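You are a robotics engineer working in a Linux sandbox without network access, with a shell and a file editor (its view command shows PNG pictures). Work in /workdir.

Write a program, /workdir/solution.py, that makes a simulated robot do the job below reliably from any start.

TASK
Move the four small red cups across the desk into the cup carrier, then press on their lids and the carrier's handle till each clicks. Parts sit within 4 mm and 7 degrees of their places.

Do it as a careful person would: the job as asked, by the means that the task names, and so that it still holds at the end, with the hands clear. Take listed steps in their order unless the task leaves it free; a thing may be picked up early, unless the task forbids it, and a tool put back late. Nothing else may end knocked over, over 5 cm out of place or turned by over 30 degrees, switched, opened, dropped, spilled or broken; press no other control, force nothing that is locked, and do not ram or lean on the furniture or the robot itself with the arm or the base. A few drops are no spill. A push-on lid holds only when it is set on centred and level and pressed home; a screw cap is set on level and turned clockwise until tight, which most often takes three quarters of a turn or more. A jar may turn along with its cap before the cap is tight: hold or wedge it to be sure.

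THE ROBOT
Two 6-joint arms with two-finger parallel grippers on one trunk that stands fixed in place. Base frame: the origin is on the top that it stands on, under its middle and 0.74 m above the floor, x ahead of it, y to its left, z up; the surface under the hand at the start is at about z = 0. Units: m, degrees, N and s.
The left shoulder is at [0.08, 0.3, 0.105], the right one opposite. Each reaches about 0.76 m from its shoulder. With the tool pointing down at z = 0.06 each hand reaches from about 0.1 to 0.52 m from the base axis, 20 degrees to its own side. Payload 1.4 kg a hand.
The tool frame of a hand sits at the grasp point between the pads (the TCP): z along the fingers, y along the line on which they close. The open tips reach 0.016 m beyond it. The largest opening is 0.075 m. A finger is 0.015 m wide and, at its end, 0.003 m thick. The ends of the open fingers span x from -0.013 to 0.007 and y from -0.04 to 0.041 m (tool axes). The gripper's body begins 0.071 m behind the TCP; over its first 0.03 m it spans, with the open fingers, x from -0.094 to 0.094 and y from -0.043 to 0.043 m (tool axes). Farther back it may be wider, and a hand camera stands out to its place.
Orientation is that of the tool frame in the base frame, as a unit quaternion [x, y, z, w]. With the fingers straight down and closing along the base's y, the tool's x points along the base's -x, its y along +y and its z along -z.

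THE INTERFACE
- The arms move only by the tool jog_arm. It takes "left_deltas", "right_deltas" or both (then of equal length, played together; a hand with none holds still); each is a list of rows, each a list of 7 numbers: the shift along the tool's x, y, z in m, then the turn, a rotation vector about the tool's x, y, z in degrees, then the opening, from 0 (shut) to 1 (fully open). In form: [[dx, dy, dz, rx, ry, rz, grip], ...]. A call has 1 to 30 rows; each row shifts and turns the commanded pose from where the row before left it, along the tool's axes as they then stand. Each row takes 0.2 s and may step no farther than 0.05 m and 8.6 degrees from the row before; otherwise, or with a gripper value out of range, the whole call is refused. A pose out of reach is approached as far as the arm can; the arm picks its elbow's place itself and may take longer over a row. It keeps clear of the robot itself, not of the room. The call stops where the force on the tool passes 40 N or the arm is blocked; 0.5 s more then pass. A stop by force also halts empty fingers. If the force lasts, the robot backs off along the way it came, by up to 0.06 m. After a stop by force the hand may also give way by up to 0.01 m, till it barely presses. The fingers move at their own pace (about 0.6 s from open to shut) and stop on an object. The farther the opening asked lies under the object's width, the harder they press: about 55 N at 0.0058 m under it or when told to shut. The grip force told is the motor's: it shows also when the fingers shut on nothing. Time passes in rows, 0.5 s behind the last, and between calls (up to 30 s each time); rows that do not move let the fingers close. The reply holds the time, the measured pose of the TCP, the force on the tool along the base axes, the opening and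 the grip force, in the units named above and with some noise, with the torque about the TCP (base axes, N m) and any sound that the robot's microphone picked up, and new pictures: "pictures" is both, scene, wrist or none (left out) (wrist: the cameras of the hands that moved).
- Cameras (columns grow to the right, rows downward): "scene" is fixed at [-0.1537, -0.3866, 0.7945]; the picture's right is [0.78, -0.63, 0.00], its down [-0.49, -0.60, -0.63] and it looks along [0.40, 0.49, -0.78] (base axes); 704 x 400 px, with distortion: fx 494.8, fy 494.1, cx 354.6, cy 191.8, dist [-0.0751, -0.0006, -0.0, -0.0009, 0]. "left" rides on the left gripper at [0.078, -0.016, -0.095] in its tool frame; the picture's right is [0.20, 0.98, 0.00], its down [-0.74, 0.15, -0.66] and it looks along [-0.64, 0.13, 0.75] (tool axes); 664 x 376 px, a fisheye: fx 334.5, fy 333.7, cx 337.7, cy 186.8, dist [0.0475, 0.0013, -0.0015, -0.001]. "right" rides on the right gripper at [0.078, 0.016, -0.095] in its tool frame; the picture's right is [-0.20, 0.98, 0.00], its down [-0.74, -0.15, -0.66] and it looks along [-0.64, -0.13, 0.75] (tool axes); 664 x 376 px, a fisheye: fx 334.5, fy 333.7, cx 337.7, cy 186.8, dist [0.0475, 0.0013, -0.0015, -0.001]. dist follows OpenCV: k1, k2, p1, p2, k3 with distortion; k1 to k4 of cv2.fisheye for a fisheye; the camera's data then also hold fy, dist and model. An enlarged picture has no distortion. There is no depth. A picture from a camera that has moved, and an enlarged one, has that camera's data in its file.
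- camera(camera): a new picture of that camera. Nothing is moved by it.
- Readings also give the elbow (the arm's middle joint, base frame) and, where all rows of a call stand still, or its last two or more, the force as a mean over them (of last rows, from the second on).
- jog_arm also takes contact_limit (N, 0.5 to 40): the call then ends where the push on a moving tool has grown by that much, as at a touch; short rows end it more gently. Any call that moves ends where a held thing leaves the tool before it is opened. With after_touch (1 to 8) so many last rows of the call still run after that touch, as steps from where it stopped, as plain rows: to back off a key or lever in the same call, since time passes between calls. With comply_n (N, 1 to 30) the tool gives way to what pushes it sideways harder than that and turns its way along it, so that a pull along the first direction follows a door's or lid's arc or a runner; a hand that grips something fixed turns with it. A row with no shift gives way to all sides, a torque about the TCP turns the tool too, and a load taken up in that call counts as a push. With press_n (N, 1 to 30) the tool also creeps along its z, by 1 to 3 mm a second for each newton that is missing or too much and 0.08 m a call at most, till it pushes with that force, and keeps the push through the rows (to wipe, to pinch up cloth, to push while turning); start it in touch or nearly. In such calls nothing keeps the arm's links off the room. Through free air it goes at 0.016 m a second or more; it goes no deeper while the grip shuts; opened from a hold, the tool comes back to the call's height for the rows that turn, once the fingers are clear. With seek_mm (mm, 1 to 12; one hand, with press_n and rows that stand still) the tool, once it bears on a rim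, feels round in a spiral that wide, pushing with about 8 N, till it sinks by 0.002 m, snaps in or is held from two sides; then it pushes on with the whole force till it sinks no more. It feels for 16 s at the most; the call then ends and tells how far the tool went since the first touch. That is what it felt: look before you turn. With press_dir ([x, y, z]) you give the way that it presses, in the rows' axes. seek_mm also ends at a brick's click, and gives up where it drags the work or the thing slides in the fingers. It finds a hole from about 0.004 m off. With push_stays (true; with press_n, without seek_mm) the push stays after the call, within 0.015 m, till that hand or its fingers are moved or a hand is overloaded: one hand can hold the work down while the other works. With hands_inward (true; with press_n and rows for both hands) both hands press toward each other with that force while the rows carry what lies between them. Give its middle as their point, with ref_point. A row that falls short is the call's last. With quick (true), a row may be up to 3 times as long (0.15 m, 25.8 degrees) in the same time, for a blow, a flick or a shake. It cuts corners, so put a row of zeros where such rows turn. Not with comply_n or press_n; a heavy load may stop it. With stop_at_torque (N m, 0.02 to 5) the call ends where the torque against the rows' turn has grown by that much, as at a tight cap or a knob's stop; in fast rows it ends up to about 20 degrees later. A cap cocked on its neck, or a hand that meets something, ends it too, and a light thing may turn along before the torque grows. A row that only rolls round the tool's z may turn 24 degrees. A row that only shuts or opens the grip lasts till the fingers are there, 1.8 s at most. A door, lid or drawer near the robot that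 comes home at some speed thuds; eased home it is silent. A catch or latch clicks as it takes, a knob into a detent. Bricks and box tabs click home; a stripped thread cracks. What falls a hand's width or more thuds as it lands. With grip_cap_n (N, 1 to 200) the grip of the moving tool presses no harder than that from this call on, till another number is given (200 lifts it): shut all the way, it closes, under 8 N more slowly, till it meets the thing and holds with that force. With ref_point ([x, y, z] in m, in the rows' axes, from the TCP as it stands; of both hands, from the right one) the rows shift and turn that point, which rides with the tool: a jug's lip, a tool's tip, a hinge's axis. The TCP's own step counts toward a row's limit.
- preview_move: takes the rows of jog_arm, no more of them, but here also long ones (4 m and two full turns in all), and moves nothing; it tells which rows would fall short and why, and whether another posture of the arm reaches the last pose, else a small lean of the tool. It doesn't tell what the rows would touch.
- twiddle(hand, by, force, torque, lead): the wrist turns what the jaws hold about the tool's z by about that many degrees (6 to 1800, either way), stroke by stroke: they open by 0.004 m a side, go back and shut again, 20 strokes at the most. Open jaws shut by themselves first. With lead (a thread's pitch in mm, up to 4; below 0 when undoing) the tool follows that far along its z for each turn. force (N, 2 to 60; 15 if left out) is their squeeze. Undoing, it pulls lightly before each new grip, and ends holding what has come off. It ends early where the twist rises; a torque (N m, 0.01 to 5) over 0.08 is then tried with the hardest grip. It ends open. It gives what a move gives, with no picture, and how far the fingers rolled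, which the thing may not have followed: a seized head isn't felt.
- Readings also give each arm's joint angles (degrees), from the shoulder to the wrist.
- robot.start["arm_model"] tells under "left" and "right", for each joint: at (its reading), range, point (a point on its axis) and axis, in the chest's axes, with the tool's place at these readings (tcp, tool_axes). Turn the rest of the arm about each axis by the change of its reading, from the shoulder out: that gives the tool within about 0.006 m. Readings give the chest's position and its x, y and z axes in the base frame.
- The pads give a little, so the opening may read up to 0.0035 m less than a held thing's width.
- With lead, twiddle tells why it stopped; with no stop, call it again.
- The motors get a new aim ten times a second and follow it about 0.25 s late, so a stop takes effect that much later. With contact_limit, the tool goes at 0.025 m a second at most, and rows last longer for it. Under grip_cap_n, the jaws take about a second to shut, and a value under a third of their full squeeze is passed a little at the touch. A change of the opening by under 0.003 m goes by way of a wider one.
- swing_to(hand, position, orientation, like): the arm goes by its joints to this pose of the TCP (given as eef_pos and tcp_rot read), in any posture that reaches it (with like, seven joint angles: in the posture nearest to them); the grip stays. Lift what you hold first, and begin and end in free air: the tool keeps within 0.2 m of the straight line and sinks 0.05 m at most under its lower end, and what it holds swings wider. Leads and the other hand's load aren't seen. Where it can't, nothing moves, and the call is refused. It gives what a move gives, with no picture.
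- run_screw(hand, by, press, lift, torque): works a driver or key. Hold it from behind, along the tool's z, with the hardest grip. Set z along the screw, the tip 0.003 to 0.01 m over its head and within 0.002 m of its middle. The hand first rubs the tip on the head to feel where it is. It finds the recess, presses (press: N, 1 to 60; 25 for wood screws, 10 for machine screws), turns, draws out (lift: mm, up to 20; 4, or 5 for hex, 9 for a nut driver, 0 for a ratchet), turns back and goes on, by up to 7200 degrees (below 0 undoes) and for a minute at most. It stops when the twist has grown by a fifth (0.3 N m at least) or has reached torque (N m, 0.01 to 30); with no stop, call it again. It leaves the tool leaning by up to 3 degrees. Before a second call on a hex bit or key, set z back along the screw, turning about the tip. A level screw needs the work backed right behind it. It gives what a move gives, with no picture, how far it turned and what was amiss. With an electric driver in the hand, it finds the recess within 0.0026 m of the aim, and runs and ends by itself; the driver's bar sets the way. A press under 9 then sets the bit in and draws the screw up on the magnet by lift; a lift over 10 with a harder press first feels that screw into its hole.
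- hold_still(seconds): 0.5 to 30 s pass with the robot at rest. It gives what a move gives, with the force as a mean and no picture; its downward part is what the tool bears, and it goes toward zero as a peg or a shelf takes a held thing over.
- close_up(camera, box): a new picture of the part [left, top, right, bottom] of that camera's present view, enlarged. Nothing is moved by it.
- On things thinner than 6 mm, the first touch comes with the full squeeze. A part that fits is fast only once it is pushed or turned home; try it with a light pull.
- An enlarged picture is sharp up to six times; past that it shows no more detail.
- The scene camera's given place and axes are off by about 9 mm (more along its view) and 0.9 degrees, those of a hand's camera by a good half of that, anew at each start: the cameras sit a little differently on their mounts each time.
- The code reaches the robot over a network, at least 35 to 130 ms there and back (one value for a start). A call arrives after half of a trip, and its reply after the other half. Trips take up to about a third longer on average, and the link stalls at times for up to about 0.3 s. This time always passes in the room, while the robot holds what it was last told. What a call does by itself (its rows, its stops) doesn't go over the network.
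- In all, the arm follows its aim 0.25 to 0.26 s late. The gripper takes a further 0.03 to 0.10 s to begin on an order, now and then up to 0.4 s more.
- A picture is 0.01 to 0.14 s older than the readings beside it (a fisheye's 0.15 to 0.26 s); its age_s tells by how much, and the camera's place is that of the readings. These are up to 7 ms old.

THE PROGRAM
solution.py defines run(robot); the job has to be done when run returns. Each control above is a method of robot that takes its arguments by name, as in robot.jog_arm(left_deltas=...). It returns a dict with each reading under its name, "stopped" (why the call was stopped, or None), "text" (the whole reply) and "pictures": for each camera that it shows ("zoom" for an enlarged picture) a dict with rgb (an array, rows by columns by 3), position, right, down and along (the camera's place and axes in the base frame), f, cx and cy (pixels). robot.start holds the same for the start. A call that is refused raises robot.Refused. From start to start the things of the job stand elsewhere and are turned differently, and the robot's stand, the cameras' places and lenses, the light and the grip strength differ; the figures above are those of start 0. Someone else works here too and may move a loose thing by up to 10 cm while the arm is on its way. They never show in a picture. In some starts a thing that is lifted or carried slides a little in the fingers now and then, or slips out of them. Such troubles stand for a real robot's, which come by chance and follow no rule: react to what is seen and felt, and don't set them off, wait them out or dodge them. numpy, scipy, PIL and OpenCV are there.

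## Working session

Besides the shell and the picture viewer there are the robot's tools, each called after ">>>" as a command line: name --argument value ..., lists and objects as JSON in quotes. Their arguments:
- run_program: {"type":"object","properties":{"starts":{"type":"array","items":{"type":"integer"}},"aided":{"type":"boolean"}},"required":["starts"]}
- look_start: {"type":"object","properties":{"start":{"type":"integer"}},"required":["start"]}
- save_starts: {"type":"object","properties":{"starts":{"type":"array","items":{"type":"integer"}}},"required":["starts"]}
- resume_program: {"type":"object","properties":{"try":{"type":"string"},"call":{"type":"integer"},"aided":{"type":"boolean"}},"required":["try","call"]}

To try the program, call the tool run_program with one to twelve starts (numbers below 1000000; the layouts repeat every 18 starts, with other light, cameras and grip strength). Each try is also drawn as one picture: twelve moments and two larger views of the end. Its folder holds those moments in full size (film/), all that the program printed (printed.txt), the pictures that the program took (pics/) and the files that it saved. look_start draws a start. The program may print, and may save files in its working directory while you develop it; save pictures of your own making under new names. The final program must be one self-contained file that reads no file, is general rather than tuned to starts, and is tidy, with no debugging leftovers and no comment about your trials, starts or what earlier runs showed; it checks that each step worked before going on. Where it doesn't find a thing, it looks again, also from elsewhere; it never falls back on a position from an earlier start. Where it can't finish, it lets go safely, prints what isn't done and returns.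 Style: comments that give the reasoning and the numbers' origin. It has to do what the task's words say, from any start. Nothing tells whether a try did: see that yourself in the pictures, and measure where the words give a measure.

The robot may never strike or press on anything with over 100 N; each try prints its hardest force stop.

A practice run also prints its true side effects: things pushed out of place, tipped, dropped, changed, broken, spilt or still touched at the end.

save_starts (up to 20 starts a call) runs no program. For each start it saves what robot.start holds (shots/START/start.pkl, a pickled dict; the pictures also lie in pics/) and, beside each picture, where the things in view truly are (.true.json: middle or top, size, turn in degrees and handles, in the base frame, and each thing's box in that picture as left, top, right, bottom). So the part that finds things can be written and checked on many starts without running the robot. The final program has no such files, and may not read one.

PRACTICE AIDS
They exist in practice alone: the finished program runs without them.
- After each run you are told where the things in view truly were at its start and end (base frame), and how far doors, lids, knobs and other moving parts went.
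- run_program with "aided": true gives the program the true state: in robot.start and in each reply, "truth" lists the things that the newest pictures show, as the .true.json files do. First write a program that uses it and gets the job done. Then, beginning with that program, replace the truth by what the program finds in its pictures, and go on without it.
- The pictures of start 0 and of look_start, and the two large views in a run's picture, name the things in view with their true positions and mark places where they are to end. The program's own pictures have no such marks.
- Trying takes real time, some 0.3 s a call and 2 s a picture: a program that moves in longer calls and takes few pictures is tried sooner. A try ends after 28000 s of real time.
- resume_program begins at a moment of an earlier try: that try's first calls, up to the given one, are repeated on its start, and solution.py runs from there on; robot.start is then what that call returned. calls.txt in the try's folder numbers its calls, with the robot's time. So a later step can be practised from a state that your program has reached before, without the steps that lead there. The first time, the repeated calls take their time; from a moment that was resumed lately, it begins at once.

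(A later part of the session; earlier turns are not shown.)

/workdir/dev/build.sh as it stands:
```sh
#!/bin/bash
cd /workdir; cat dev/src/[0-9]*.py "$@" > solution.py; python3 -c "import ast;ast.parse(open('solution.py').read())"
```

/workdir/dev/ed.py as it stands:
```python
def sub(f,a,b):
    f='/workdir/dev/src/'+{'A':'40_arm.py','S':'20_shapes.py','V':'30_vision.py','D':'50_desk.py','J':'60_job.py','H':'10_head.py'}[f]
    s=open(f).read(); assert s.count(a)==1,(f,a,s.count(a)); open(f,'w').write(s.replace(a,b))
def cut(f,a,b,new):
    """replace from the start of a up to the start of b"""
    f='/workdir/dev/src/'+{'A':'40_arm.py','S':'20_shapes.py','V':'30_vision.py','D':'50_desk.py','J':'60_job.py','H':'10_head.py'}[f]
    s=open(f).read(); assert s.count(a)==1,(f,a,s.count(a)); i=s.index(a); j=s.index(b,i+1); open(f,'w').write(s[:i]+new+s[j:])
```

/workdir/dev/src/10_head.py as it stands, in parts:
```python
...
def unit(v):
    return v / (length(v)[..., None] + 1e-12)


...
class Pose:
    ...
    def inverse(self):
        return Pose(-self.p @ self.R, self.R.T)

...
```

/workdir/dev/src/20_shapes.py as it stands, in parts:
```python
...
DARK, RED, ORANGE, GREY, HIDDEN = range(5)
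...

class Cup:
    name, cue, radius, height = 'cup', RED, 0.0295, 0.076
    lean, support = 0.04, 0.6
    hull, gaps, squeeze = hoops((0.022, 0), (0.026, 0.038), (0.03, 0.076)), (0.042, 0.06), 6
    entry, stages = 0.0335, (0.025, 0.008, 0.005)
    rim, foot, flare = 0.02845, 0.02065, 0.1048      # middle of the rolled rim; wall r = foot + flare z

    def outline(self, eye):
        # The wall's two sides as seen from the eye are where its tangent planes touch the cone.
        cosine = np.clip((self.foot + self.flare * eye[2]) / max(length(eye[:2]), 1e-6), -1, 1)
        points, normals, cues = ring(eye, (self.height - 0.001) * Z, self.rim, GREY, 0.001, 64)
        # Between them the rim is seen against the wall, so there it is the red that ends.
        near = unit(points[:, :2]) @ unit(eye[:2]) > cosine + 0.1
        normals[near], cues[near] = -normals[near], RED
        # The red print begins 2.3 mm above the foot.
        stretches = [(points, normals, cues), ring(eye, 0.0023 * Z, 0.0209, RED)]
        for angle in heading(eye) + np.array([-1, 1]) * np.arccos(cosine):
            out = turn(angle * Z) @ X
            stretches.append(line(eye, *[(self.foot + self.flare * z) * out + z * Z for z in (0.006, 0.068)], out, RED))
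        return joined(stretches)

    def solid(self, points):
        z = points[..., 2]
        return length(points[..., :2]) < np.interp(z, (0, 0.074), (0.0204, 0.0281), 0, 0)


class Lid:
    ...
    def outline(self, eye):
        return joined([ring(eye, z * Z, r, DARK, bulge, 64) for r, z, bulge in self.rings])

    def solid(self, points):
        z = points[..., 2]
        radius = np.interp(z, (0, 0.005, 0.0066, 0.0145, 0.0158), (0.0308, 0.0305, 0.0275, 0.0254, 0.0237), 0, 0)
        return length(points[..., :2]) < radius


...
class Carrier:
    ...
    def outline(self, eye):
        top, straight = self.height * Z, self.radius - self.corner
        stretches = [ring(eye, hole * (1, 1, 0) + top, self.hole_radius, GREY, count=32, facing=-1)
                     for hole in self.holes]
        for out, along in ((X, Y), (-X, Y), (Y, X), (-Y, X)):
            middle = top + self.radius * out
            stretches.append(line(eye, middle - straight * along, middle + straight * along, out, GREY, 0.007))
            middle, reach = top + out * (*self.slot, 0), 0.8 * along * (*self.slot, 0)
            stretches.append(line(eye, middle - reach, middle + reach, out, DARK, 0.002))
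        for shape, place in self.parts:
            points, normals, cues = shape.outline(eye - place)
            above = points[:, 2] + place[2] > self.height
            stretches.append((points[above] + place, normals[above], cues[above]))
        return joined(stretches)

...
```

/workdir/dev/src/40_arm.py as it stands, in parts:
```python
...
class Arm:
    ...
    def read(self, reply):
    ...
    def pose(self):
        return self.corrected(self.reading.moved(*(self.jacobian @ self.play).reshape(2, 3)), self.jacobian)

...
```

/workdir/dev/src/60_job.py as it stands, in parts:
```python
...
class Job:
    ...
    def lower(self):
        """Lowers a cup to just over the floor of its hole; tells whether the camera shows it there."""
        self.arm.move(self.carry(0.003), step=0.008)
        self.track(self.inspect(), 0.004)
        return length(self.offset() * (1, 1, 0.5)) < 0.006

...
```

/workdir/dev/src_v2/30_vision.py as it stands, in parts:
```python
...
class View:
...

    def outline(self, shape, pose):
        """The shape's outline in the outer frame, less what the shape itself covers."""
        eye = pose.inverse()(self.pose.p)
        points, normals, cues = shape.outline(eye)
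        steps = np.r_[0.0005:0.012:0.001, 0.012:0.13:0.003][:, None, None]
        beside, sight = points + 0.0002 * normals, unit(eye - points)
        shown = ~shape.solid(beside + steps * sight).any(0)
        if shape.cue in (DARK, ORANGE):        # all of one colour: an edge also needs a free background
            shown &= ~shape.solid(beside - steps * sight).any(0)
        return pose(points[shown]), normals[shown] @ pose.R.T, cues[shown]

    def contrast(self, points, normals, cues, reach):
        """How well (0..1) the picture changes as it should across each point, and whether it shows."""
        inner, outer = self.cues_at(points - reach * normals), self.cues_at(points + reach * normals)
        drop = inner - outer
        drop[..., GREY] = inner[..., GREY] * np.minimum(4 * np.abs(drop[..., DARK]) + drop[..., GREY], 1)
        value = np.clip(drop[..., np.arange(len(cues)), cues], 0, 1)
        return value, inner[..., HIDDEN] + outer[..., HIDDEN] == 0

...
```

View /workdir/dev/a.png

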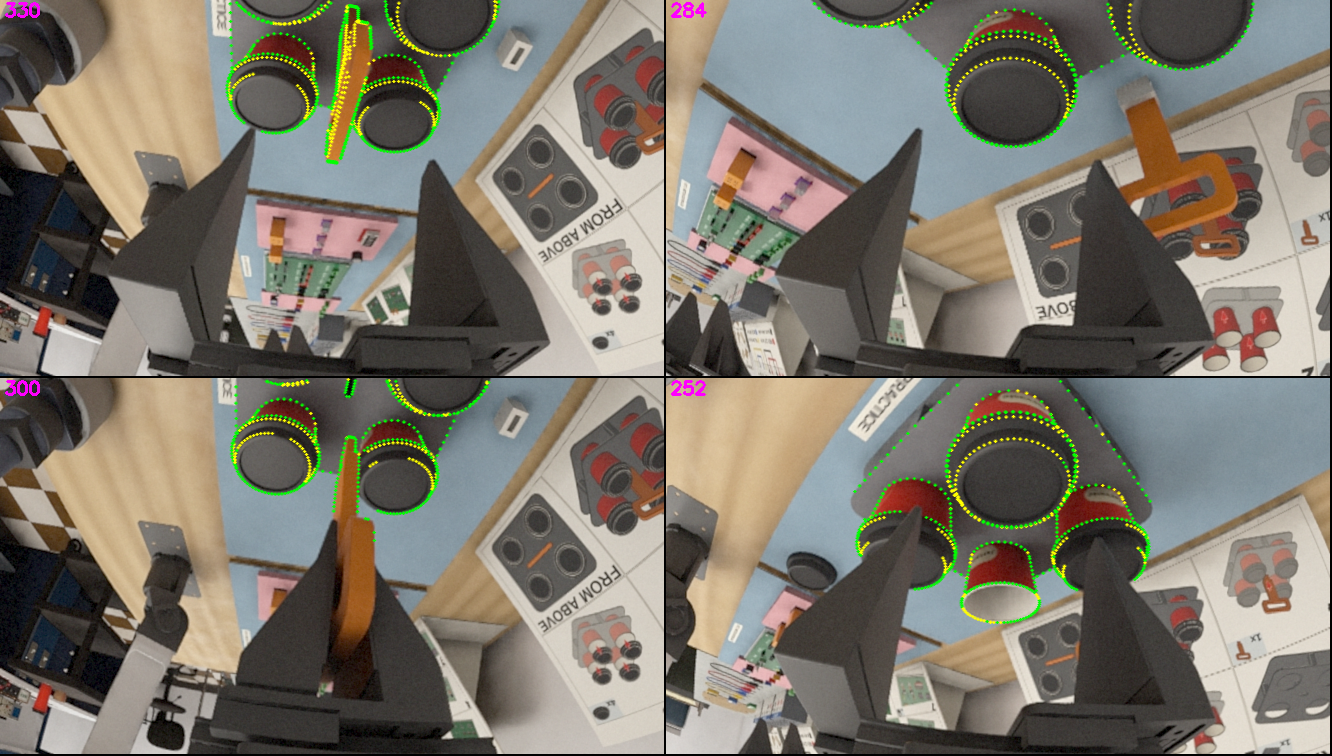

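```bash
cd /workdir/dev; python3 - <<'E'
from ed import *
sub('S','''class Cup:
''','''def visible(shape, eye):
    """The shape's outline, less what the shape itself covers."""
    points, normals, cues = shape.outline(eye)
    steps = np.r_[0.0005:0.012:0.001, 0.012:0.13:0.003][:, None, None]
    beside, sight = points + 0.0002 * normals, unit(eye - points)
    shown = ~shape.solid(beside + steps * sight).any(0)
    if shape.cue in (DARK, ORANGE):            # all of one colour: an edge also needs a free background
        shown &= ~shape.solid(beside - steps * sight).any(0)
    return points[shown], normals[shown], cues[shown]


class Cup:
''')
sub('S','points, normals, cues = shape.outline(eye - place)','points, normals, cues = visible(shape, eye - place)')
cut('V','    def outline(self, shape, pose):','    def contrast','''    def outline(self, shape, pose):
        points, normals, cues = visible(shape, pose.inverse()(self.pose.p))
        return pose(points), normals @ pose.R.T, cues

''')
E
./build.sh dev/debug.py
cat > sm.py <<'E'
# summary of runs: python3 sm.py 19
import sys,glob,re
for d in sorted(glob.glob('/workdir/runs/%03d_*'%int(sys.argv[1]))):
    L=open(d+'/log.txt').read().split('\n'); last=''
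    print('==',d[14:],'nudges',sum('nudge<' in l for l in L),'snaps',sum('snap' in l for l in L),L[-2])
    for l in L:
        if l.startswith('#'): last=' '.join(l.split()[:3])
        if l.startswith('!!') or 'File' in l or re.search('heard: (?!snap)',l) or 'stop' in l.lower() or 'reach' in l: print('  ',last,l[:260])
    print('  ',' | '.join(l[l.index('bend'):] for l in L if ' bend ' in l))
E
```

```text
(no output)
```

>>> run_program --starts '[0,8,16,33]'

```text
start 0: the program ran to its end; ended at 486 s after 264 calls; force stops 0; side effects: none; picture: runs/019_start0/film.png
truly, at the start (base frame, m): small red cup middle [0.364, 0.329, 0.048], turned -179.0 degrees; small red cup middle [0.433, 0.228, 0.048], turned -141.0 degrees; small red cup middle [0.24, 0.342, 0.048], turned 104.0 degrees; small red cup middle [0.184, 0.234, 0.048], turned -112.0 degrees; small black lid middle [0.421, -0.169, 0.018], turned -93.0 degrees; small black lid middle [0.342, -0.135, 0.018], turned -178.0 degrees; small black lid middle [0.225, -0.103, 0.018], turned -90.0 degrees; small black lid middle [0.14, -0.166, 0.014], turned -106.0 degrees; carrier handle middle [0.415, 0.045, 0.071], turned -90.0 degrees; display module middle [0.38, -0.305, 0.022], turned -90.0 degrees; encoder knob middle [0.38, -0.38, 0.028], turned -90.0 degrees; driver module middle [0.31, -0.281, 0.024], turned -90.0 degrees; driver module middle [0.31, -0.334, 0.024], turned -90.0 degrees; driver module middle [0.31, -0.387, 0.024], turned -90.0 degrees; plug-in relay middle [0.24, -0.3, 0.033], turned -90.0 degrees; plug-in relay middle [0.24, -0.375, 0.033], turned -90.0 degrees
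truly, at the end (base frame, m): small red cup middle [0.318, 0.088, 0.051], turned 133.0 degrees; small red cup middle [0.232, 0.088, 0.051], turned 175.0 degrees; small red cup middle [0.232, 0.002, 0.051], turned 28.0 degrees; small red cup middle [0.318, 0.002, 0.051], turned -158.0 degrees; small black lid middle [0.232, 0.002, 0.092], turned -49.0 degrees; small black lid middle [0.342, -0.135, 0.018], turned -178.0 degrees; small black lid middle [0.318, 0.088, 0.092], turned 13.0 degrees; small black lid middle [0.14, -0.166, 0.014], turned -106.0 degrees; carrier handle middle [0.415, 0.045, 0.071], turned -90.0 degrees; plug-in relay middle [0.24, -0.375, 0.033], turned -90.0 degrees; plug-in relay middle [0.24, -0.3, 0.033], turned -90.0 degrees; driver module middle [0.31, -0.387, 0.024], turned -90.0 degrees; driver module middle [0.31, -0.334, 0.024], turned -90.0 degrees; driver module middle [0.31, -0.281, 0.024], turned -90.0 degrees; encoder knob middle [0.38, -0.38, 0.028], turned -90.0 degrees; display module middle [0.38, -0.305, 0.022], turned -90.0 degrees
Trying again: the carrier is not where it was.
Trying again: the cup did not go home.
Trying again: a lid is not where it was.
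Not done, since no loose cup was found. Not in place: cup, lid, lid, handle.

start 8: the program ran to its end; ended at 447 s after 234 calls; force stops 0; side effects: none; picture: runs/019_start8/film.png
truly, at the start (base frame, m): small red cup middle [0.423, 0.297, 0.048], turned 116.0 degrees; small red cup middle [0.369, 0.211, 0.048], turned 76.0 degrees; small red cup middle [0.248, 0.323, 0.048], turned -149.0 degrees; small red cup middle [0.161, 0.207, 0.048], turned -68.0 degrees; small black lid middle [0.34, -0.1, 0.018], turned -90.0 degrees; small black lid middle [0.261, -0.21, 0.018], turned -176.0 degrees; small black lid middle [0.172, -0.156, 0.018], turned -109.0 degrees; small black lid middle [0.439, -0.038, 0.018], turned -91.0 degrees; carrier handle middle [0.415, 0.045, 0.071], turned -90.0 degrees; display module middle [0.38, -0.305, 0.022], turned -90.0 degrees; encoder knob middle [0.38, -0.38, 0.028], turned -90.0 degrees; driver module middle [0.31, -0.281, 0.024], turned -90.0 degrees; driver module middle [0.31, -0.334, 0.024], turned -90.0 degrees; driver module middle [0.31, -0.387, 0.024], turned -90.0 degrees; plug-in relay middle [0.24, -0.3, 0.033], turned -90.0 degrees; plug-in relay middle [0.24, -0.375, 0.033], turned -90.0 degrees
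truly, at the end (base frame, m): small red cup middle [0.232, 0.088, 0.051], turned 70.0 degrees; small red cup middle [0.233, 0.002, 0.051], turned 34.0 degrees; small red cup middle [0.318, 0.088, 0.051], turned 156.0 degrees; small red cup middle [0.318, 0.002, 0.051], turned -113.0 degrees; small black lid middle [0.339, -0.099, 0.018], turned -93.0 degrees; small black lid middle [0.261, -0.21, 0.018], turned -176.0 degrees; small black lid middle [0.318, 0.088, 0.092], turned -73.0 degrees; small black lid middle [0.439, -0.038, 0.018], turned -91.0 degrees; carrier handle middle [0.415, 0.045, 0.071], turned -90.0 degrees; plug-in relay middle [0.24, -0.375, 0.033], turned -90.0 degrees; driver module middle [0.31, -0.387, 0.024], turned -90.0 degrees; plug-in relay middle [0.24, -0.3, 0.033], turned -90.0 degrees; driver module middle [0.31, -0.334, 0.024], turned -90.0 degrees; encoder knob middle [0.38, -0.38, 0.028], turned -90.0 degrees; driver module middle [0.31, -0.281, 0.024], turned -90.0 degrees; display module middle [0.38, -0.305, 0.022], turned -90.0 degrees
Trying again: a cup is not where it was.
Trying again: the lid does not sit in the fingers as it should.
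Trying again: the lid does not sit in the fingers as it should.
Not done, since no loose cup was found. Not in place: cup, lid, lid, lid, handle.

start 16: the program ran to its end; ended at 412 s after 265 calls; force stops 0; side effects: none; picture: runs/019_start16/film.png
truly, at the start (base frame, m): small red cup middle [0.399, 0.481, 0.048], turned -165.0 degrees; small red cup middle [0.388, 0.392, 0.048], turned -120.0 degrees; small red cup middle [0.318, 0.481, 0.048], turned -102.0 degrees; small red cup middle [0.173, 0.478, 0.048], turned 173.0 degrees; small black lid middle [0.325, 0.064, 0.018], turned 103.0 degrees; small black lid middle [0.429, 0.037, 0.018], turned 179.0 degrees; small black lid middle [0.228, 0.018, 0.018], turned -100.0 degrees; small black lid middle [0.022, 0.125, 0.008], turned 124.0 degrees; carrier handle middle [0.411, 0.245, 0.072], turned -90.0 degrees; encoder knob middle [0.38, -0.18, 0.028], turned -90.0 degrees; controller main board middle [0.3, -0.355, 0.027], turned -90.0 degrees; controller kit board middle [0.31, -0.355, 0.01], turned -90.0 degrees; cup leaflet middle [0.582, 0.26, 0.133], turned -90.0 degrees; driver module middle [0.31, -0.187, 0.024], turned -90.0 degrees; cup practice board middle [0.31, 0.26, 0.015], turned -90.0 degrees; cup carrier middle [0.275, 0.245, 0.029], turned -90.0 degrees
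truly, at the end (base frame, m): small red cup middle [0.232, 0.288, 0.051], turned 178.0 degrees; small red cup middle [0.233, 0.202, 0.051], turned -174.0 degrees; small red cup middle [0.319, 0.288, 0.051], turned -139.0 degrees; small red cup middle [0.318, 0.202, 0.051], turned 99.0 degrees; small black lid middle [0.232, 0.288, 0.092], turned 155.0 degrees; small black lid middle [0.233, 0.202, 0.092], turned -145.0 degrees; small black lid middle [0.319, 0.288, 0.092], turned -45.0 degrees; small black lid middle [0.318, 0.202, 0.092], turned 115.0 degrees; carrier handle middle [0.275, 0.245, 0.088], turned -90.0 degrees; controller main board middle [0.3, -0.355, 0.027], turned -90.0 degrees; controller kit board middle [0.31, -0.355, 0.01], turned -90.0 degrees; cup carrier middle [0.275, 0.245, 0.029], turned -90.0 degrees; cup practice board middle [0.31, 0.26, 0.015], turned -90.0 degrees; plug-in relay middle [0.24, -0.175, 0.033], turned -90.0 degrees; driver module middle [0.31, -0.187, 0.024], turned -90.0 degrees; encoder knob middle [0.38, -0.18, 0.028], turned -90.0 degrees
Trying again: a cup is not where it was.
Done: the four cups are in the carrier, and their lids and the handle have clicked home.

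start 33: the program ran to its end; ended at 396 s after 267 calls; force stops 0; side effects: none; picture: runs/019_start33/film.png
truly, at the start (base frame, m): small red cup middle [0.414, 0.401, 0.048], turned -124.0 degrees; small red cup middle [0.438, 0.292, 0.048], turned -120.0 degrees; small red cup middle [0.29, 0.397, 0.048], turned 179.0 degrees; small red cup middle [0.274, 0.305, 0.048], turned 172.0 degrees; small black lid middle [0.39, 0.0, 0.018], turned -90.0 degrees; small black lid middle [0.413, -0.104, 0.018], turned 94.0 degrees; small black lid middle [0.192, -0.023, 0.014], turned 99.0 degrees; small black lid middle [0.302, -0.087, 0.018], turned -109.0 degrees; carrier handle middle [0.465, 0.145, 0.071], turned -90.0 degrees; encoder knob middle [0.43, -0.28, 0.028], turned -90.0 degrees; driver module middle [0.36, -0.287, 0.024], turned -90.0 degrees; driver module middle [0.36, -0.234, 0.024], turned -90.0 degrees; display module middle [0.43, -0.205, 0.022], turned -90.0 degrees; plug-in relay middle [0.29, -0.275, 0.033], turned -90.0 degrees; driver module middle [0.36, -0.181, 0.024], turned -90.0 degrees; plug-in relay middle [0.29, -0.2, 0.033], turned -90.0 degrees
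truly, at the end (base frame, m): small red cup middle [0.283, 0.102, 0.051], turned 174.0 degrees; small red cup middle [0.283, 0.188, 0.051], turned -144.0 degrees; small red cup middle [0.369, 0.188, 0.051], turned 137.0 degrees; small red cup middle [0.369, 0.102, 0.051], turned 140.0 degrees; small black lid middle [0.283, 0.188, 0.092], turned -89.0 degrees; small black lid middle [0.283, 0.102, 0.092], turned 101.0 degrees; small black lid middle [0.369, 0.188, 0.092], turned 89.0 degrees; small black lid middle [0.369, 0.102, 0.092], turned -84.0 degrees; carrier handle middle [0.325, 0.145, 0.088], turned -90.0 degrees; plug-in relay middle [0.29, -0.275, 0.033], turned -90.0 degrees; controller main board middle [0.35, -0.455, 0.027], turned -90.0 degrees; controller kit board middle [0.36, -0.455, 0.01], turned -90.0 degrees; driver module middle [0.36, -0.287, 0.024], turned -90.0 degrees; plug-in relay middle [0.29, -0.2, 0.033], turned -90.0 degrees; driver module middle [0.36, -0.234, 0.024], turned -90.0 degrees; encoder knob middle [0.43, -0.28, 0.028], turned -90.0 degrees
Trying again: a cup is not where it was.
Done: the four cups are in the carrier, and their lids and the handle have clicked home.
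```

```bash
cd /workdir/dev; python3 sm.py 19; cat > lg.sh <<'E'
#!/bin/bash
# lg.sh run:start from to  (call numbers)
d=$(ls -d /workdir/runs/$(printf %03d ${1%%:*})_start${1##*:})
awk -v a=$2 -v b=$3 '/^#/{n=substr($1,2)+0} /^   v/{n=substr($1,2)+0} n>=a&&n<=b' $d/log.txt | sed 's/ sd \[.*//' | { [ -z "$4" ] && grep -v "find<note" || cat; } | cut -c1-200
E
chmod +x lg.sh; for s in 0 8 16 33; do grep -B4 '^!!' ../runs/019_start$s/log.txt | grep -v "find<note" | sed 's/ sd \[.*//' | cut -c1-180; echo; done
```

```text
== 019_start0 nudges 18 snaps 2 cpu 130 calls 264
   #30 68.3 l !! the carrier is not where it was align<put
   #73 126.8 l !! the cup did not go home put<work
   #217 349.5 l !! a lid is not where it was fetch<work
   bend [3.9,0.3,-0.1] offset [0.0,0.0,0.6] mount [70.8,-11.9,-85.1] clicks 1 fric [1.1,1.0,0.7,1.0,1.1,1.0] | bend [-1.8,-0.9,0.2] offset [5.5,-14.3,9.3] mount [78.4,15.5,-99.9] clicks 1 fric [1.0,1.0,1.0,1.0,1.0,1.0]
== 019_start16 nudges 15 snaps 5 cpu 68 calls 265
   #64 109.2 l !! a cup is not where it was fetch<work
   bend [-2.3,2.5,-0.4] offset [0.0,0.0,4.1] mount [75.0,-16.6,-96.0] clicks 5 fric [1.1,1.1,0.9,1.1,1.3,1.1] | bend [0.0,0.0,0.0] offset [0.0,0.0,0.0] mount [78.0,15.6,-95.0] clicks 0 fric [1.0,1.0,1.0,1.0,1.0,1.0]
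== 019_start33 nudges 20 snaps 5 cpu 61 calls 267
   #65 107.8 l !! a cup is not where it was fetch<work
   bend [-2.1,0.4,-0.1] offset [0.0,0.0,3.6] mount [75.6,-7.8,-90.4] clicks 5 fric [0.8,1.1,0.5,0.4,1.1,1.0] | bend [0.0,0.0,0.0] offset [0.0,0.0,0.0] mount [77.8,15.8,-94.8] clicks 0 fric [1.0,1.0,1.0,1.0,1.0,1.0]
== 019_start8 nudges 10 snaps 1 cpu 133 calls 234
   #16 45.0 l !! a cup is not where it was follow<take
   #162 260.0 l !! the lid does not sit in the fingers as it should inspect<take
   #168 270.6 l !! the lid does not sit in the fingers as it should inspect<align
   bend [-2.7,0.7,-0.1] offset [0.0,0.0,4.1] mount [85.7,-16.8,-91.5] clicks 1 fric [1.2,1.1,0.7,1.0,1.0,1.0] | bend [1.4,2.5,-0.4] offset [3.0,4.3,1.1] mount [75.1,19.8,-84.1] clicks 0 fric [1.0,1.0,1.0,1.0,1.0,1.0]
   v29 inspect<take held0.995 [190.0,227.7,35.6] d [4.0,0.1,-1.7] tilt [-1.3,-0.9] yaw -1.0 sup 0.70/0.39 seen 0.69
#30 68.3 l move<go n16 [331.8,7.4,146.6] F [-6.0,7.5,-4.4] gap 50.7 6N  err [2.8,3.4,1.2] rot [0.2,-0.3,0.9]
   v31 inspect<align held0.935 [336.1,6.2,73.6] d [-0.2,-0.0,0.4] tilt [-0.1,-0.3] yaw -46.2 sup 0.91/0.55 seen 0.72
   v31 track<align carrier [289.6,44.6,9.2] d [2.2,1.3,-0.8] tilt [-0.0,0.1] yaw 93.5 sup 0.25/0.18 seen 0.15
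!! the carrier is not where it was align<put
--
   v74 inspect<lower held0.950 [230.3,-28.0,38.8] d [-1.3,1.7,1.6] tilt [1.6,-0.1] yaw -63.0 sup 0.20/0.10 seen 0.73
   v74 inspect<lower held0.950 [226.5,-18.9,37.1] d [-0.9,2.5,-0.9] tilt [13.3,5.4] yaw -63.0 sup 0.42/0.31 seen 0.64
   v74 inspect<lower held0.950 [224.0,-16.7,46.9] d [0.8,-3.5,7.3] tilt [16.5,8.6] yaw -63.0 sup 0.57/0.35 seen 0.57
   v74 track<lower carrier [260.9,29.5,18.1] d [-3.9,0.1,2.1] tilt [-1.3,0.4] yaw 93.1 sup 0.74/0.46 seen 0.49
!! the cup did not go home put<work
--
   v216 track<put carrier [275.0,30.3,15.5] d [-0.4,-0.1,-1.3] tilt [-0.3,0.2] yaw 92.8 sup 0.79/0.48 seen 0.67
   v216 sits<put lid [316.4,75.8,88.3] d [0.2,-0.1,-0.3] tilt [-0.7,-0.3] yaw 92.8 sup 0.88/0.68 seen 1.00
#217 349.5 l move<go n16 [151.2,-125.7,86.2] F [2.4,-9.1,2.0] gap 73.9 0N  err [-2.0,-3.3,0.7] rot [-0.0,-0.4,-0.4]
!! a lid is not where it was fetch<work

#16 45.0 l move<go n15 [161.2,209.8,128.8] F [2.9,0.0,2.9] gap 75.0 0N  err [-2.3,-1.5,1.4] rot [-0.3,0.4,-0.1]
   v17 follow<take cup [177.1,212.5,13.7] d [9.2,1.9,2.1] tilt [-0.3,0.4] yaw -0.0 sup 0.08/0.05 seen 1.00
!! a cup is not where it was follow<take
--
   v163 inspect<take held1.000 [351.4,-92.6,40.7] d [4.5,-4.6,5.9] tilt [2.5,5.9] yaw -24.1 sup 0.37/0.20 seen 0.62
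   v163 inspect<take held1.000 [346.0,-87.9,35.5] d [0.9,-0.8,0.5] tilt [5.1,12.2] yaw -24.2 sup 0.14/0.09 seen 0.72
   v163 inspect<take held1.000 [343.9,-88.4,34.5] d [0.7,-2.2,-0.9] tilt [6.1,17.4] yaw -24.9 sup 0.15/0.05 seen 0.78
   v163 inspect<take held1.000 [340.6,-87.8,32.9] d [-0.7,-2.3,-3.1] tilt [11.0,22.8] yaw -23.4 sup 0.16/0.08 seen 0.87
!! the lid does not sit in the fingers as it should inspect<take
--
   v169 inspect<align held1.000 [241.5,91.1,129.7] d [3.6,-5.4,7.2] tilt [4.8,3.0] yaw -48.3 sup 0.26/0.16 seen 0.60
   v169 inspect<align held1.000 [236.5,96.7,132.4] d [0.0,-1.3,9.7] tilt [4.7,8.9] yaw -50.1 sup 0.31/0.19 seen 0.59
   v169 inspect<align held1.000 [234.1,97.9,122.9] d [-1.0,-1.7,-0.1] tilt [12.3,11.8] yaw -49.0 sup 0.17/0.12 seen 0.74
   v169 inspect<align held1.000 [232.6,98.3,120.9] d [-1.1,-2.7,-2.7] tilt [16.2,16.8] yaw -49.9 sup 0.19/0.10 seen 0.85
!! the lid does not sit in the fingers as it should inspect<align

#64 109.2 l move<go n9 [344.4,379.2,142.5] F [-7.0,-3.2,-4.0] gap 74.9 0N  err [-0.5,1.1,0.7] rot [0.6,-0.3,-0.4]
!! a cup is not where it was fetch<work

   v64 track<put carrier [327.0,148.8,9.6] d [-0.6,0.2,0.2] tilt [0.7,0.2] yaw 89.2 sup 0.91/0.63 seen 0.59
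   v64 sits<put cup [370.8,191.0,13.3] d [0.1,-0.3,-0.1] tilt [0.5,0.2] yaw 89.2 sup 0.71/0.58 seen 0.95
#65 107.8 l move<go n13 [364.0,384.5,143.9] F [-5.1,-2.7,-4.4] gap 74.8 0N  err [-2.2,1.0,1.6] rot [-0.3,-0.1,0.2]
!! a cup is not where it was fetch<work
```

```bash
cd /workdir/dev; ./lg.sh 19:0 1 17 all| cut -c1-150; ./lg.sh 19:0 66 82 | grep -v "inspect<lower"; python3 show.py 19:0 1 2 31 71 74 218
```

```text
#1 1.6 l move<survey n5 [377.7,295.5,176.4] F [0.5,-0.2,-3.3] gap 75.0 0N  err [0.6,0.1,-3.8] rot [-0.0,-5.7,-0.1]
#2 3.1 r move<survey n5 [377.0,-295.1,179.4] F [0.4,-0.2,-4.0] gap 75.0 0N  err [-0.6,-0.2,-0.8] rot [0.1,-7.1,-0.0]
#3 5.5 r move<go n9 [259.9,-393.9,178.5] F [4.2,-0.4,3.4] gap 75.0 0N  err [0.4,-0.8,-1.5] rot [0.0,0.2,-0.8]
#4 7.9 l move<go n9 [227.8,360.9,182.5] F [3.9,-1.0,3.9] gap 75.0 0N  err [-1.3,-1.0,2.5] rot [0.3,0.0,-1.0]
#5 8.7 l wake<use n1 [227.8,360.9,182.4] F [3.8,-0.8,3.7] gap 75.0 0N 
#7 11.3 l move<go n10 [238.6,269.1,180.0] F [-1.7,2.3,-4.0] gap 75.0 0N  err [1.0,1.0,-0.0] rot [-0.3,-0.1,2.0]
#8 12.1 l wake<use n1 [238.6,269.1,180.1] F [-2.6,2.0,-4.0] gap 75.0 0N 
#10 14.7 l move<go n10 [196.6,185.1,178.5] F [-1.7,3.4,-4.1] gap 75.0 0N  err [-1.6,0.9,-1.5] rot [0.5,-0.0,-1.0]
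#11 15.5 l wake<use n1 [196.7,185.1,178.6] F [-2.1,3.7,-3.9] gap 75.0 0N 
   v12 calibrate<wake fingers [6.9,-4.6,-9.9] d [6.9,-4.6,-9.9] tilt [-0.2,-0.0] yaw 0.1 sup 0.94/0.65 seen 1.00
#13 21.9 l move<go n3 [188.5,171.8,181.8] F [-2.1,4.1,-4.3] gap 75.0 0N  err [1.4,-0.4,1.8] rot [-0.2,-0.4,0.5]
#15 29.2 l move<go n8 [227.1,240.0,177.7] F [-3.5,-0.6,-4.2] gap 75.0 0N  err [-2.7,0.7,-2.3] rot [0.3,0.3,-1.2]
   v16 find<find_carrier carrier [297.5,38.6,19.2] d [-2.5,6.6,9.2] tilt [-1.6,-3.6] yaw 3.2 sup 0.85/0.60 seen 0.70
   v16 find<note cup [439.4,249.9,6.8] d [7.4,-2.1,-3.2] tilt [0.9,-0.1] yaw -0.0 sup 0.94/0.71 seen 0.68
   v16 find<note cup [365.2,346.2,8.7] d [1.2,-1.8,-1.3] tilt [0.7,-0.0] yaw 0.0 sup 0.89/0.65 seen 0.59
   v16 find<note cup [438.4,237.6,9.5] d [-1.6,1.6,-0.5] tilt [0.5,-0.6] yaw -0.0 sup 0.87/0.63 seen 1.00
   v16 find<note cup [363.6,335.1,10.7] d [-0.4,3.1,0.7] tilt [0.6,-0.4] yaw -0.0 sup 0.83/0.67 seen 0.65
   v16 find<note lid [447.3,-161.1,5.2] d [7.3,-9.1,-4.8] tilt [1.6,0.5] yaw 0.0 sup 1.00/0.87 seen 1.00
   v16 find<note lid [366.3,-131.1,5.3] d [2.3,-7.1,-4.7] tilt [1.4,0.5] yaw 0.0 sup 1.00/0.89 seen 0.80
   v16 find<note lid [546.5,-98.4,10.9] d [2.5,1.6,0.9] tilt [-1.0,0.3] yaw -0.0 sup 1.00/0.77 seen 0.23
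   v16 find<note cup [355.6,327.5,12.6] d [-0.4,-0.5,2.6] tilt [-0.0,-0.8] yaw 0.0 sup 0.96/0.79 seen 1.00
   v16 find<note cup [433.0,230.3,10.1] d [1.0,2.3,0.1] tilt [-0.1,-0.1] yaw -0.0 sup 0.81/0.64 seen 0.47
   v16 find<note lid [441.0,-169.7,11.6] d [1.0,-1.7,1.6] tilt [0.9,-0.4] yaw -0.0 sup 1.00/0.89 seen 0.56
   v16 find<note lid [90.9,-297.7,12.2] d [-1.1,-1.7,2.2] tilt [-2.5,3.3] yaw -0.1 sup 0.79/0.44 seen 0.51
   v16 find<note handle [423.5,45.1,14.4] d [-4.5,1.1,4.4] tilt [-0.6,-0.8] yaw 93.4 sup 0.94/0.64 seen 1.00
   v17 glance<survey carrier [260.5,27.5,42.9] d [-26.9,-15.8,32.9] tilt [0.0,-0.2] yaw 90.8 sup 1.00/0.79 seen 1.00
   v17 find<note cup [236.6,338.2,10.3] d [0.6,-1.8,0.3] tilt [1.0,-0.4] yaw -0.0 sup 0.84/0.69 seen 1.00
   v17 find<note cup [186.0,226.8,11.6] d [-2.0,-1.2,1.6] tilt [0.6,-0.4] yaw -0.0 sup 0.88/0.67 seen 1.00
   v17 find<note cup [434.3,232.0,12.5] d [-1.7,0.0,2.5] tilt [0.2,-1.1] yaw -0.0 sup 0.93/0.66 seen 1.00
   v17 find<note handle [431.0,53.7,7.7] d [3.0,1.7,-2.3] tilt [0.0,0.1] yaw 93.3 sup 0.95/0.79 seen 1.00
#66 117.4 l nudge<settle n4 [222.1,-12.1,152.1] F [-1.9,4.6,-3.3] gap 50.9 8N  e 3.5 3.6 went [0.5,0.0,-0.2,0.5,0.0,0.0]
#67 118.8 l nudge<settle n4 [222.0,-12.2,152.2] F [0.0,4.4,-2.4] gap 50.9 9N  e 1.0 1.5 went [0.0,0.0,-0.0,0.0,0.0,0.0]
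#68 120.1 l nudge<settle n4 [221.4,-11.6,152.1] F [-1.2,4.5,-2.8] gap 50.9 9N  e 1.0 1.6 went [0.0,0.1,-0.1,0.3,-0.0,-0.1]
   v69 track<align carrier [264.8,29.5,16.0] d [0.9,-1.2,-0.2] tilt [-1.0,-0.2] yaw 93.2 sup 0.86/0.60 seen 0.53
#70 122.1 l move<enter n6 [220.4,-15.4,140.6] F [5.0,-5.6,3.7] gap 50.9 8N  err [0.1,-4.8,4.4] rot [-1.5,-0.4,0.1] off [-7.2,-0.4,32.0]
#71 123.4 l move<enter n4 [222.3,-15.5,139.1] F [0.9,-1.0,4.6] gap 50.9 8N  err [0.5,-5.6,5.9] rot [-1.7,-0.5,0.0] off [-8.4,-0.9,30.5]
#72 125.0 l move<enter n5 [224.1,-17.4,137.0] F [0.6,-2.6,6.0] gap 50.9 8N  err [2.2,-7.5,7.1] rot [-2.2,-0.8,-0.0] off [-11.2,-2.9,28.7]
#73 126.8 l move<lower n6 [231.2,-32.6,125.3] F [1.5,-2.8,5.5] gap 50.9 7N  err [10.3,-21.8,13.9] rot [-5.6,-2.8,0.1] off [-31.5,-13.0,17.6]
   v74 track<lower carrier [260.9,29.5,18.1] d [-3.9,0.1,2.1] tilt [-1.3,0.4] yaw 93.1 sup 0.74/0.46 seen 0.49
!! the cup did not go home put<work
#75 128.8 l recover<persist n4 [231.3,-32.5,125.1] F [1.2,-1.4,5.3] gap 50.9 8N 
#76 130.6 l move<recover n6 [222.3,-13.0,150.5] F [-2.2,6.4,-4.3] gap 50.9 8N  err [-9.1,19.4,-14.7] rot [6.0,2.7,0.1]
#77 133.0 l move<go n9 [230.2,68.5,188.3] F [2.5,-5.1,3.7] gap 50.9 9N  err [-1.1,-1.6,-1.1] rot [-0.0,0.1,0.1]
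   v78 track<review carrier [271.8,32.9,14.7] d [10.9,3.4,-3.5] tilt [-1.3,-0.0] yaw 92.7 sup 0.92/0.65 seen 0.38
#79 136.4 l move<go n13 [224.5,-2.2,160.5] F [2.4,-4.1,3.4] gap 50.9 8N  err [-1.5,1.2,2.5] rot [-0.0,0.0,-0.0]
   v80 inspect<align held0.950 [231.2,-13.1,82.4] d [0.9,-1.7,2.3] tilt [-0.6,0.8] yaw -61.6 sup 0.31/0.17 seen 0.60
   v80 inspect<align held0.950 [242.6,-34.0,89.4] d [-2.9,5.6,-1.8] tilt [-21.8,-10.4] yaw -61.5 sup 0.33/0.18 seen 0.75
   v80 inspect<align held0.950 [239.7,-31.0,84.5] d [-2.2,1.9,-2.7] tilt [-17.8,-7.3] yaw -61.5 sup 0.43/0.23 seen 0.74
   v80 inspect<align held0.950 [237.7,-28.8,78.6] d [-0.4,-2.8,-5.5] tilt [-13.0,-4.2] yaw -61.6 sup 0.77/0.43 seen 0.69
   v80 inspect<align held0.950 [234.0,-22.7,86.1] d [-0.2,-3.8,4.5] tilt [-9.4,-1.9] yaw -61.6 sup 0.46/0.21 seen 0.66
   v80 inspect<align held0.950 [231.1,-13.0,82.7] d [0.8,-1.6,2.6] tilt [-0.5,0.9] yaw -61.6 sup 0.31/0.16 seen 0.60
   v80 inspect<align held0.950 [227.1,-2.7,80.7] d [0.9,1.3,1.1] tilt [1.7,2.1] yaw -61.6 sup 0.28/0.19 seen 0.54
   v80 inspect<align held0.950 [224.2,4.1,79.4] d [2.1,0.6,-0.4] tilt [9.2,5.5] yaw -61.6 sup 0.20/0.12 seen 0.54
   v80 inspect<align held0.950 [220.7,10.9,81.4] d [2.6,-0.1,0.4] tilt [15.1,8.8] yaw -61.7 sup 0.23/0.14 seen 0.44
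   v80 inspect<align held0.950 [216.4,18.8,83.3] d [2.2,0.5,0.2] tilt [19.9,12.2] yaw -61.7 sup 0.07/0.04 seen 0.45
   v80 track<align carrier [264.3,25.2,25.0] d [-7.5,-7.7,10.4] tilt [-2.2,0.8] yaw 93.3 sup 0.78/0.49 seen 0.45
#81 138.8 l move<settle n5 [219.8,-8.3,155.7] F [-1.3,6.2,-4.6] gap 50.9 8N  err [-0.2,-0.3,-2.5] rot [0.1,0.3,0.1] off [-0.1,0.5,39.0]
   v82 track<align carrier [260.7,32.1,20.1] d [-3.6,6.9,-4.9] tilt [-1.4,0.9] yaw 92.7 sup 0.79/0.49 seen 0.49
```

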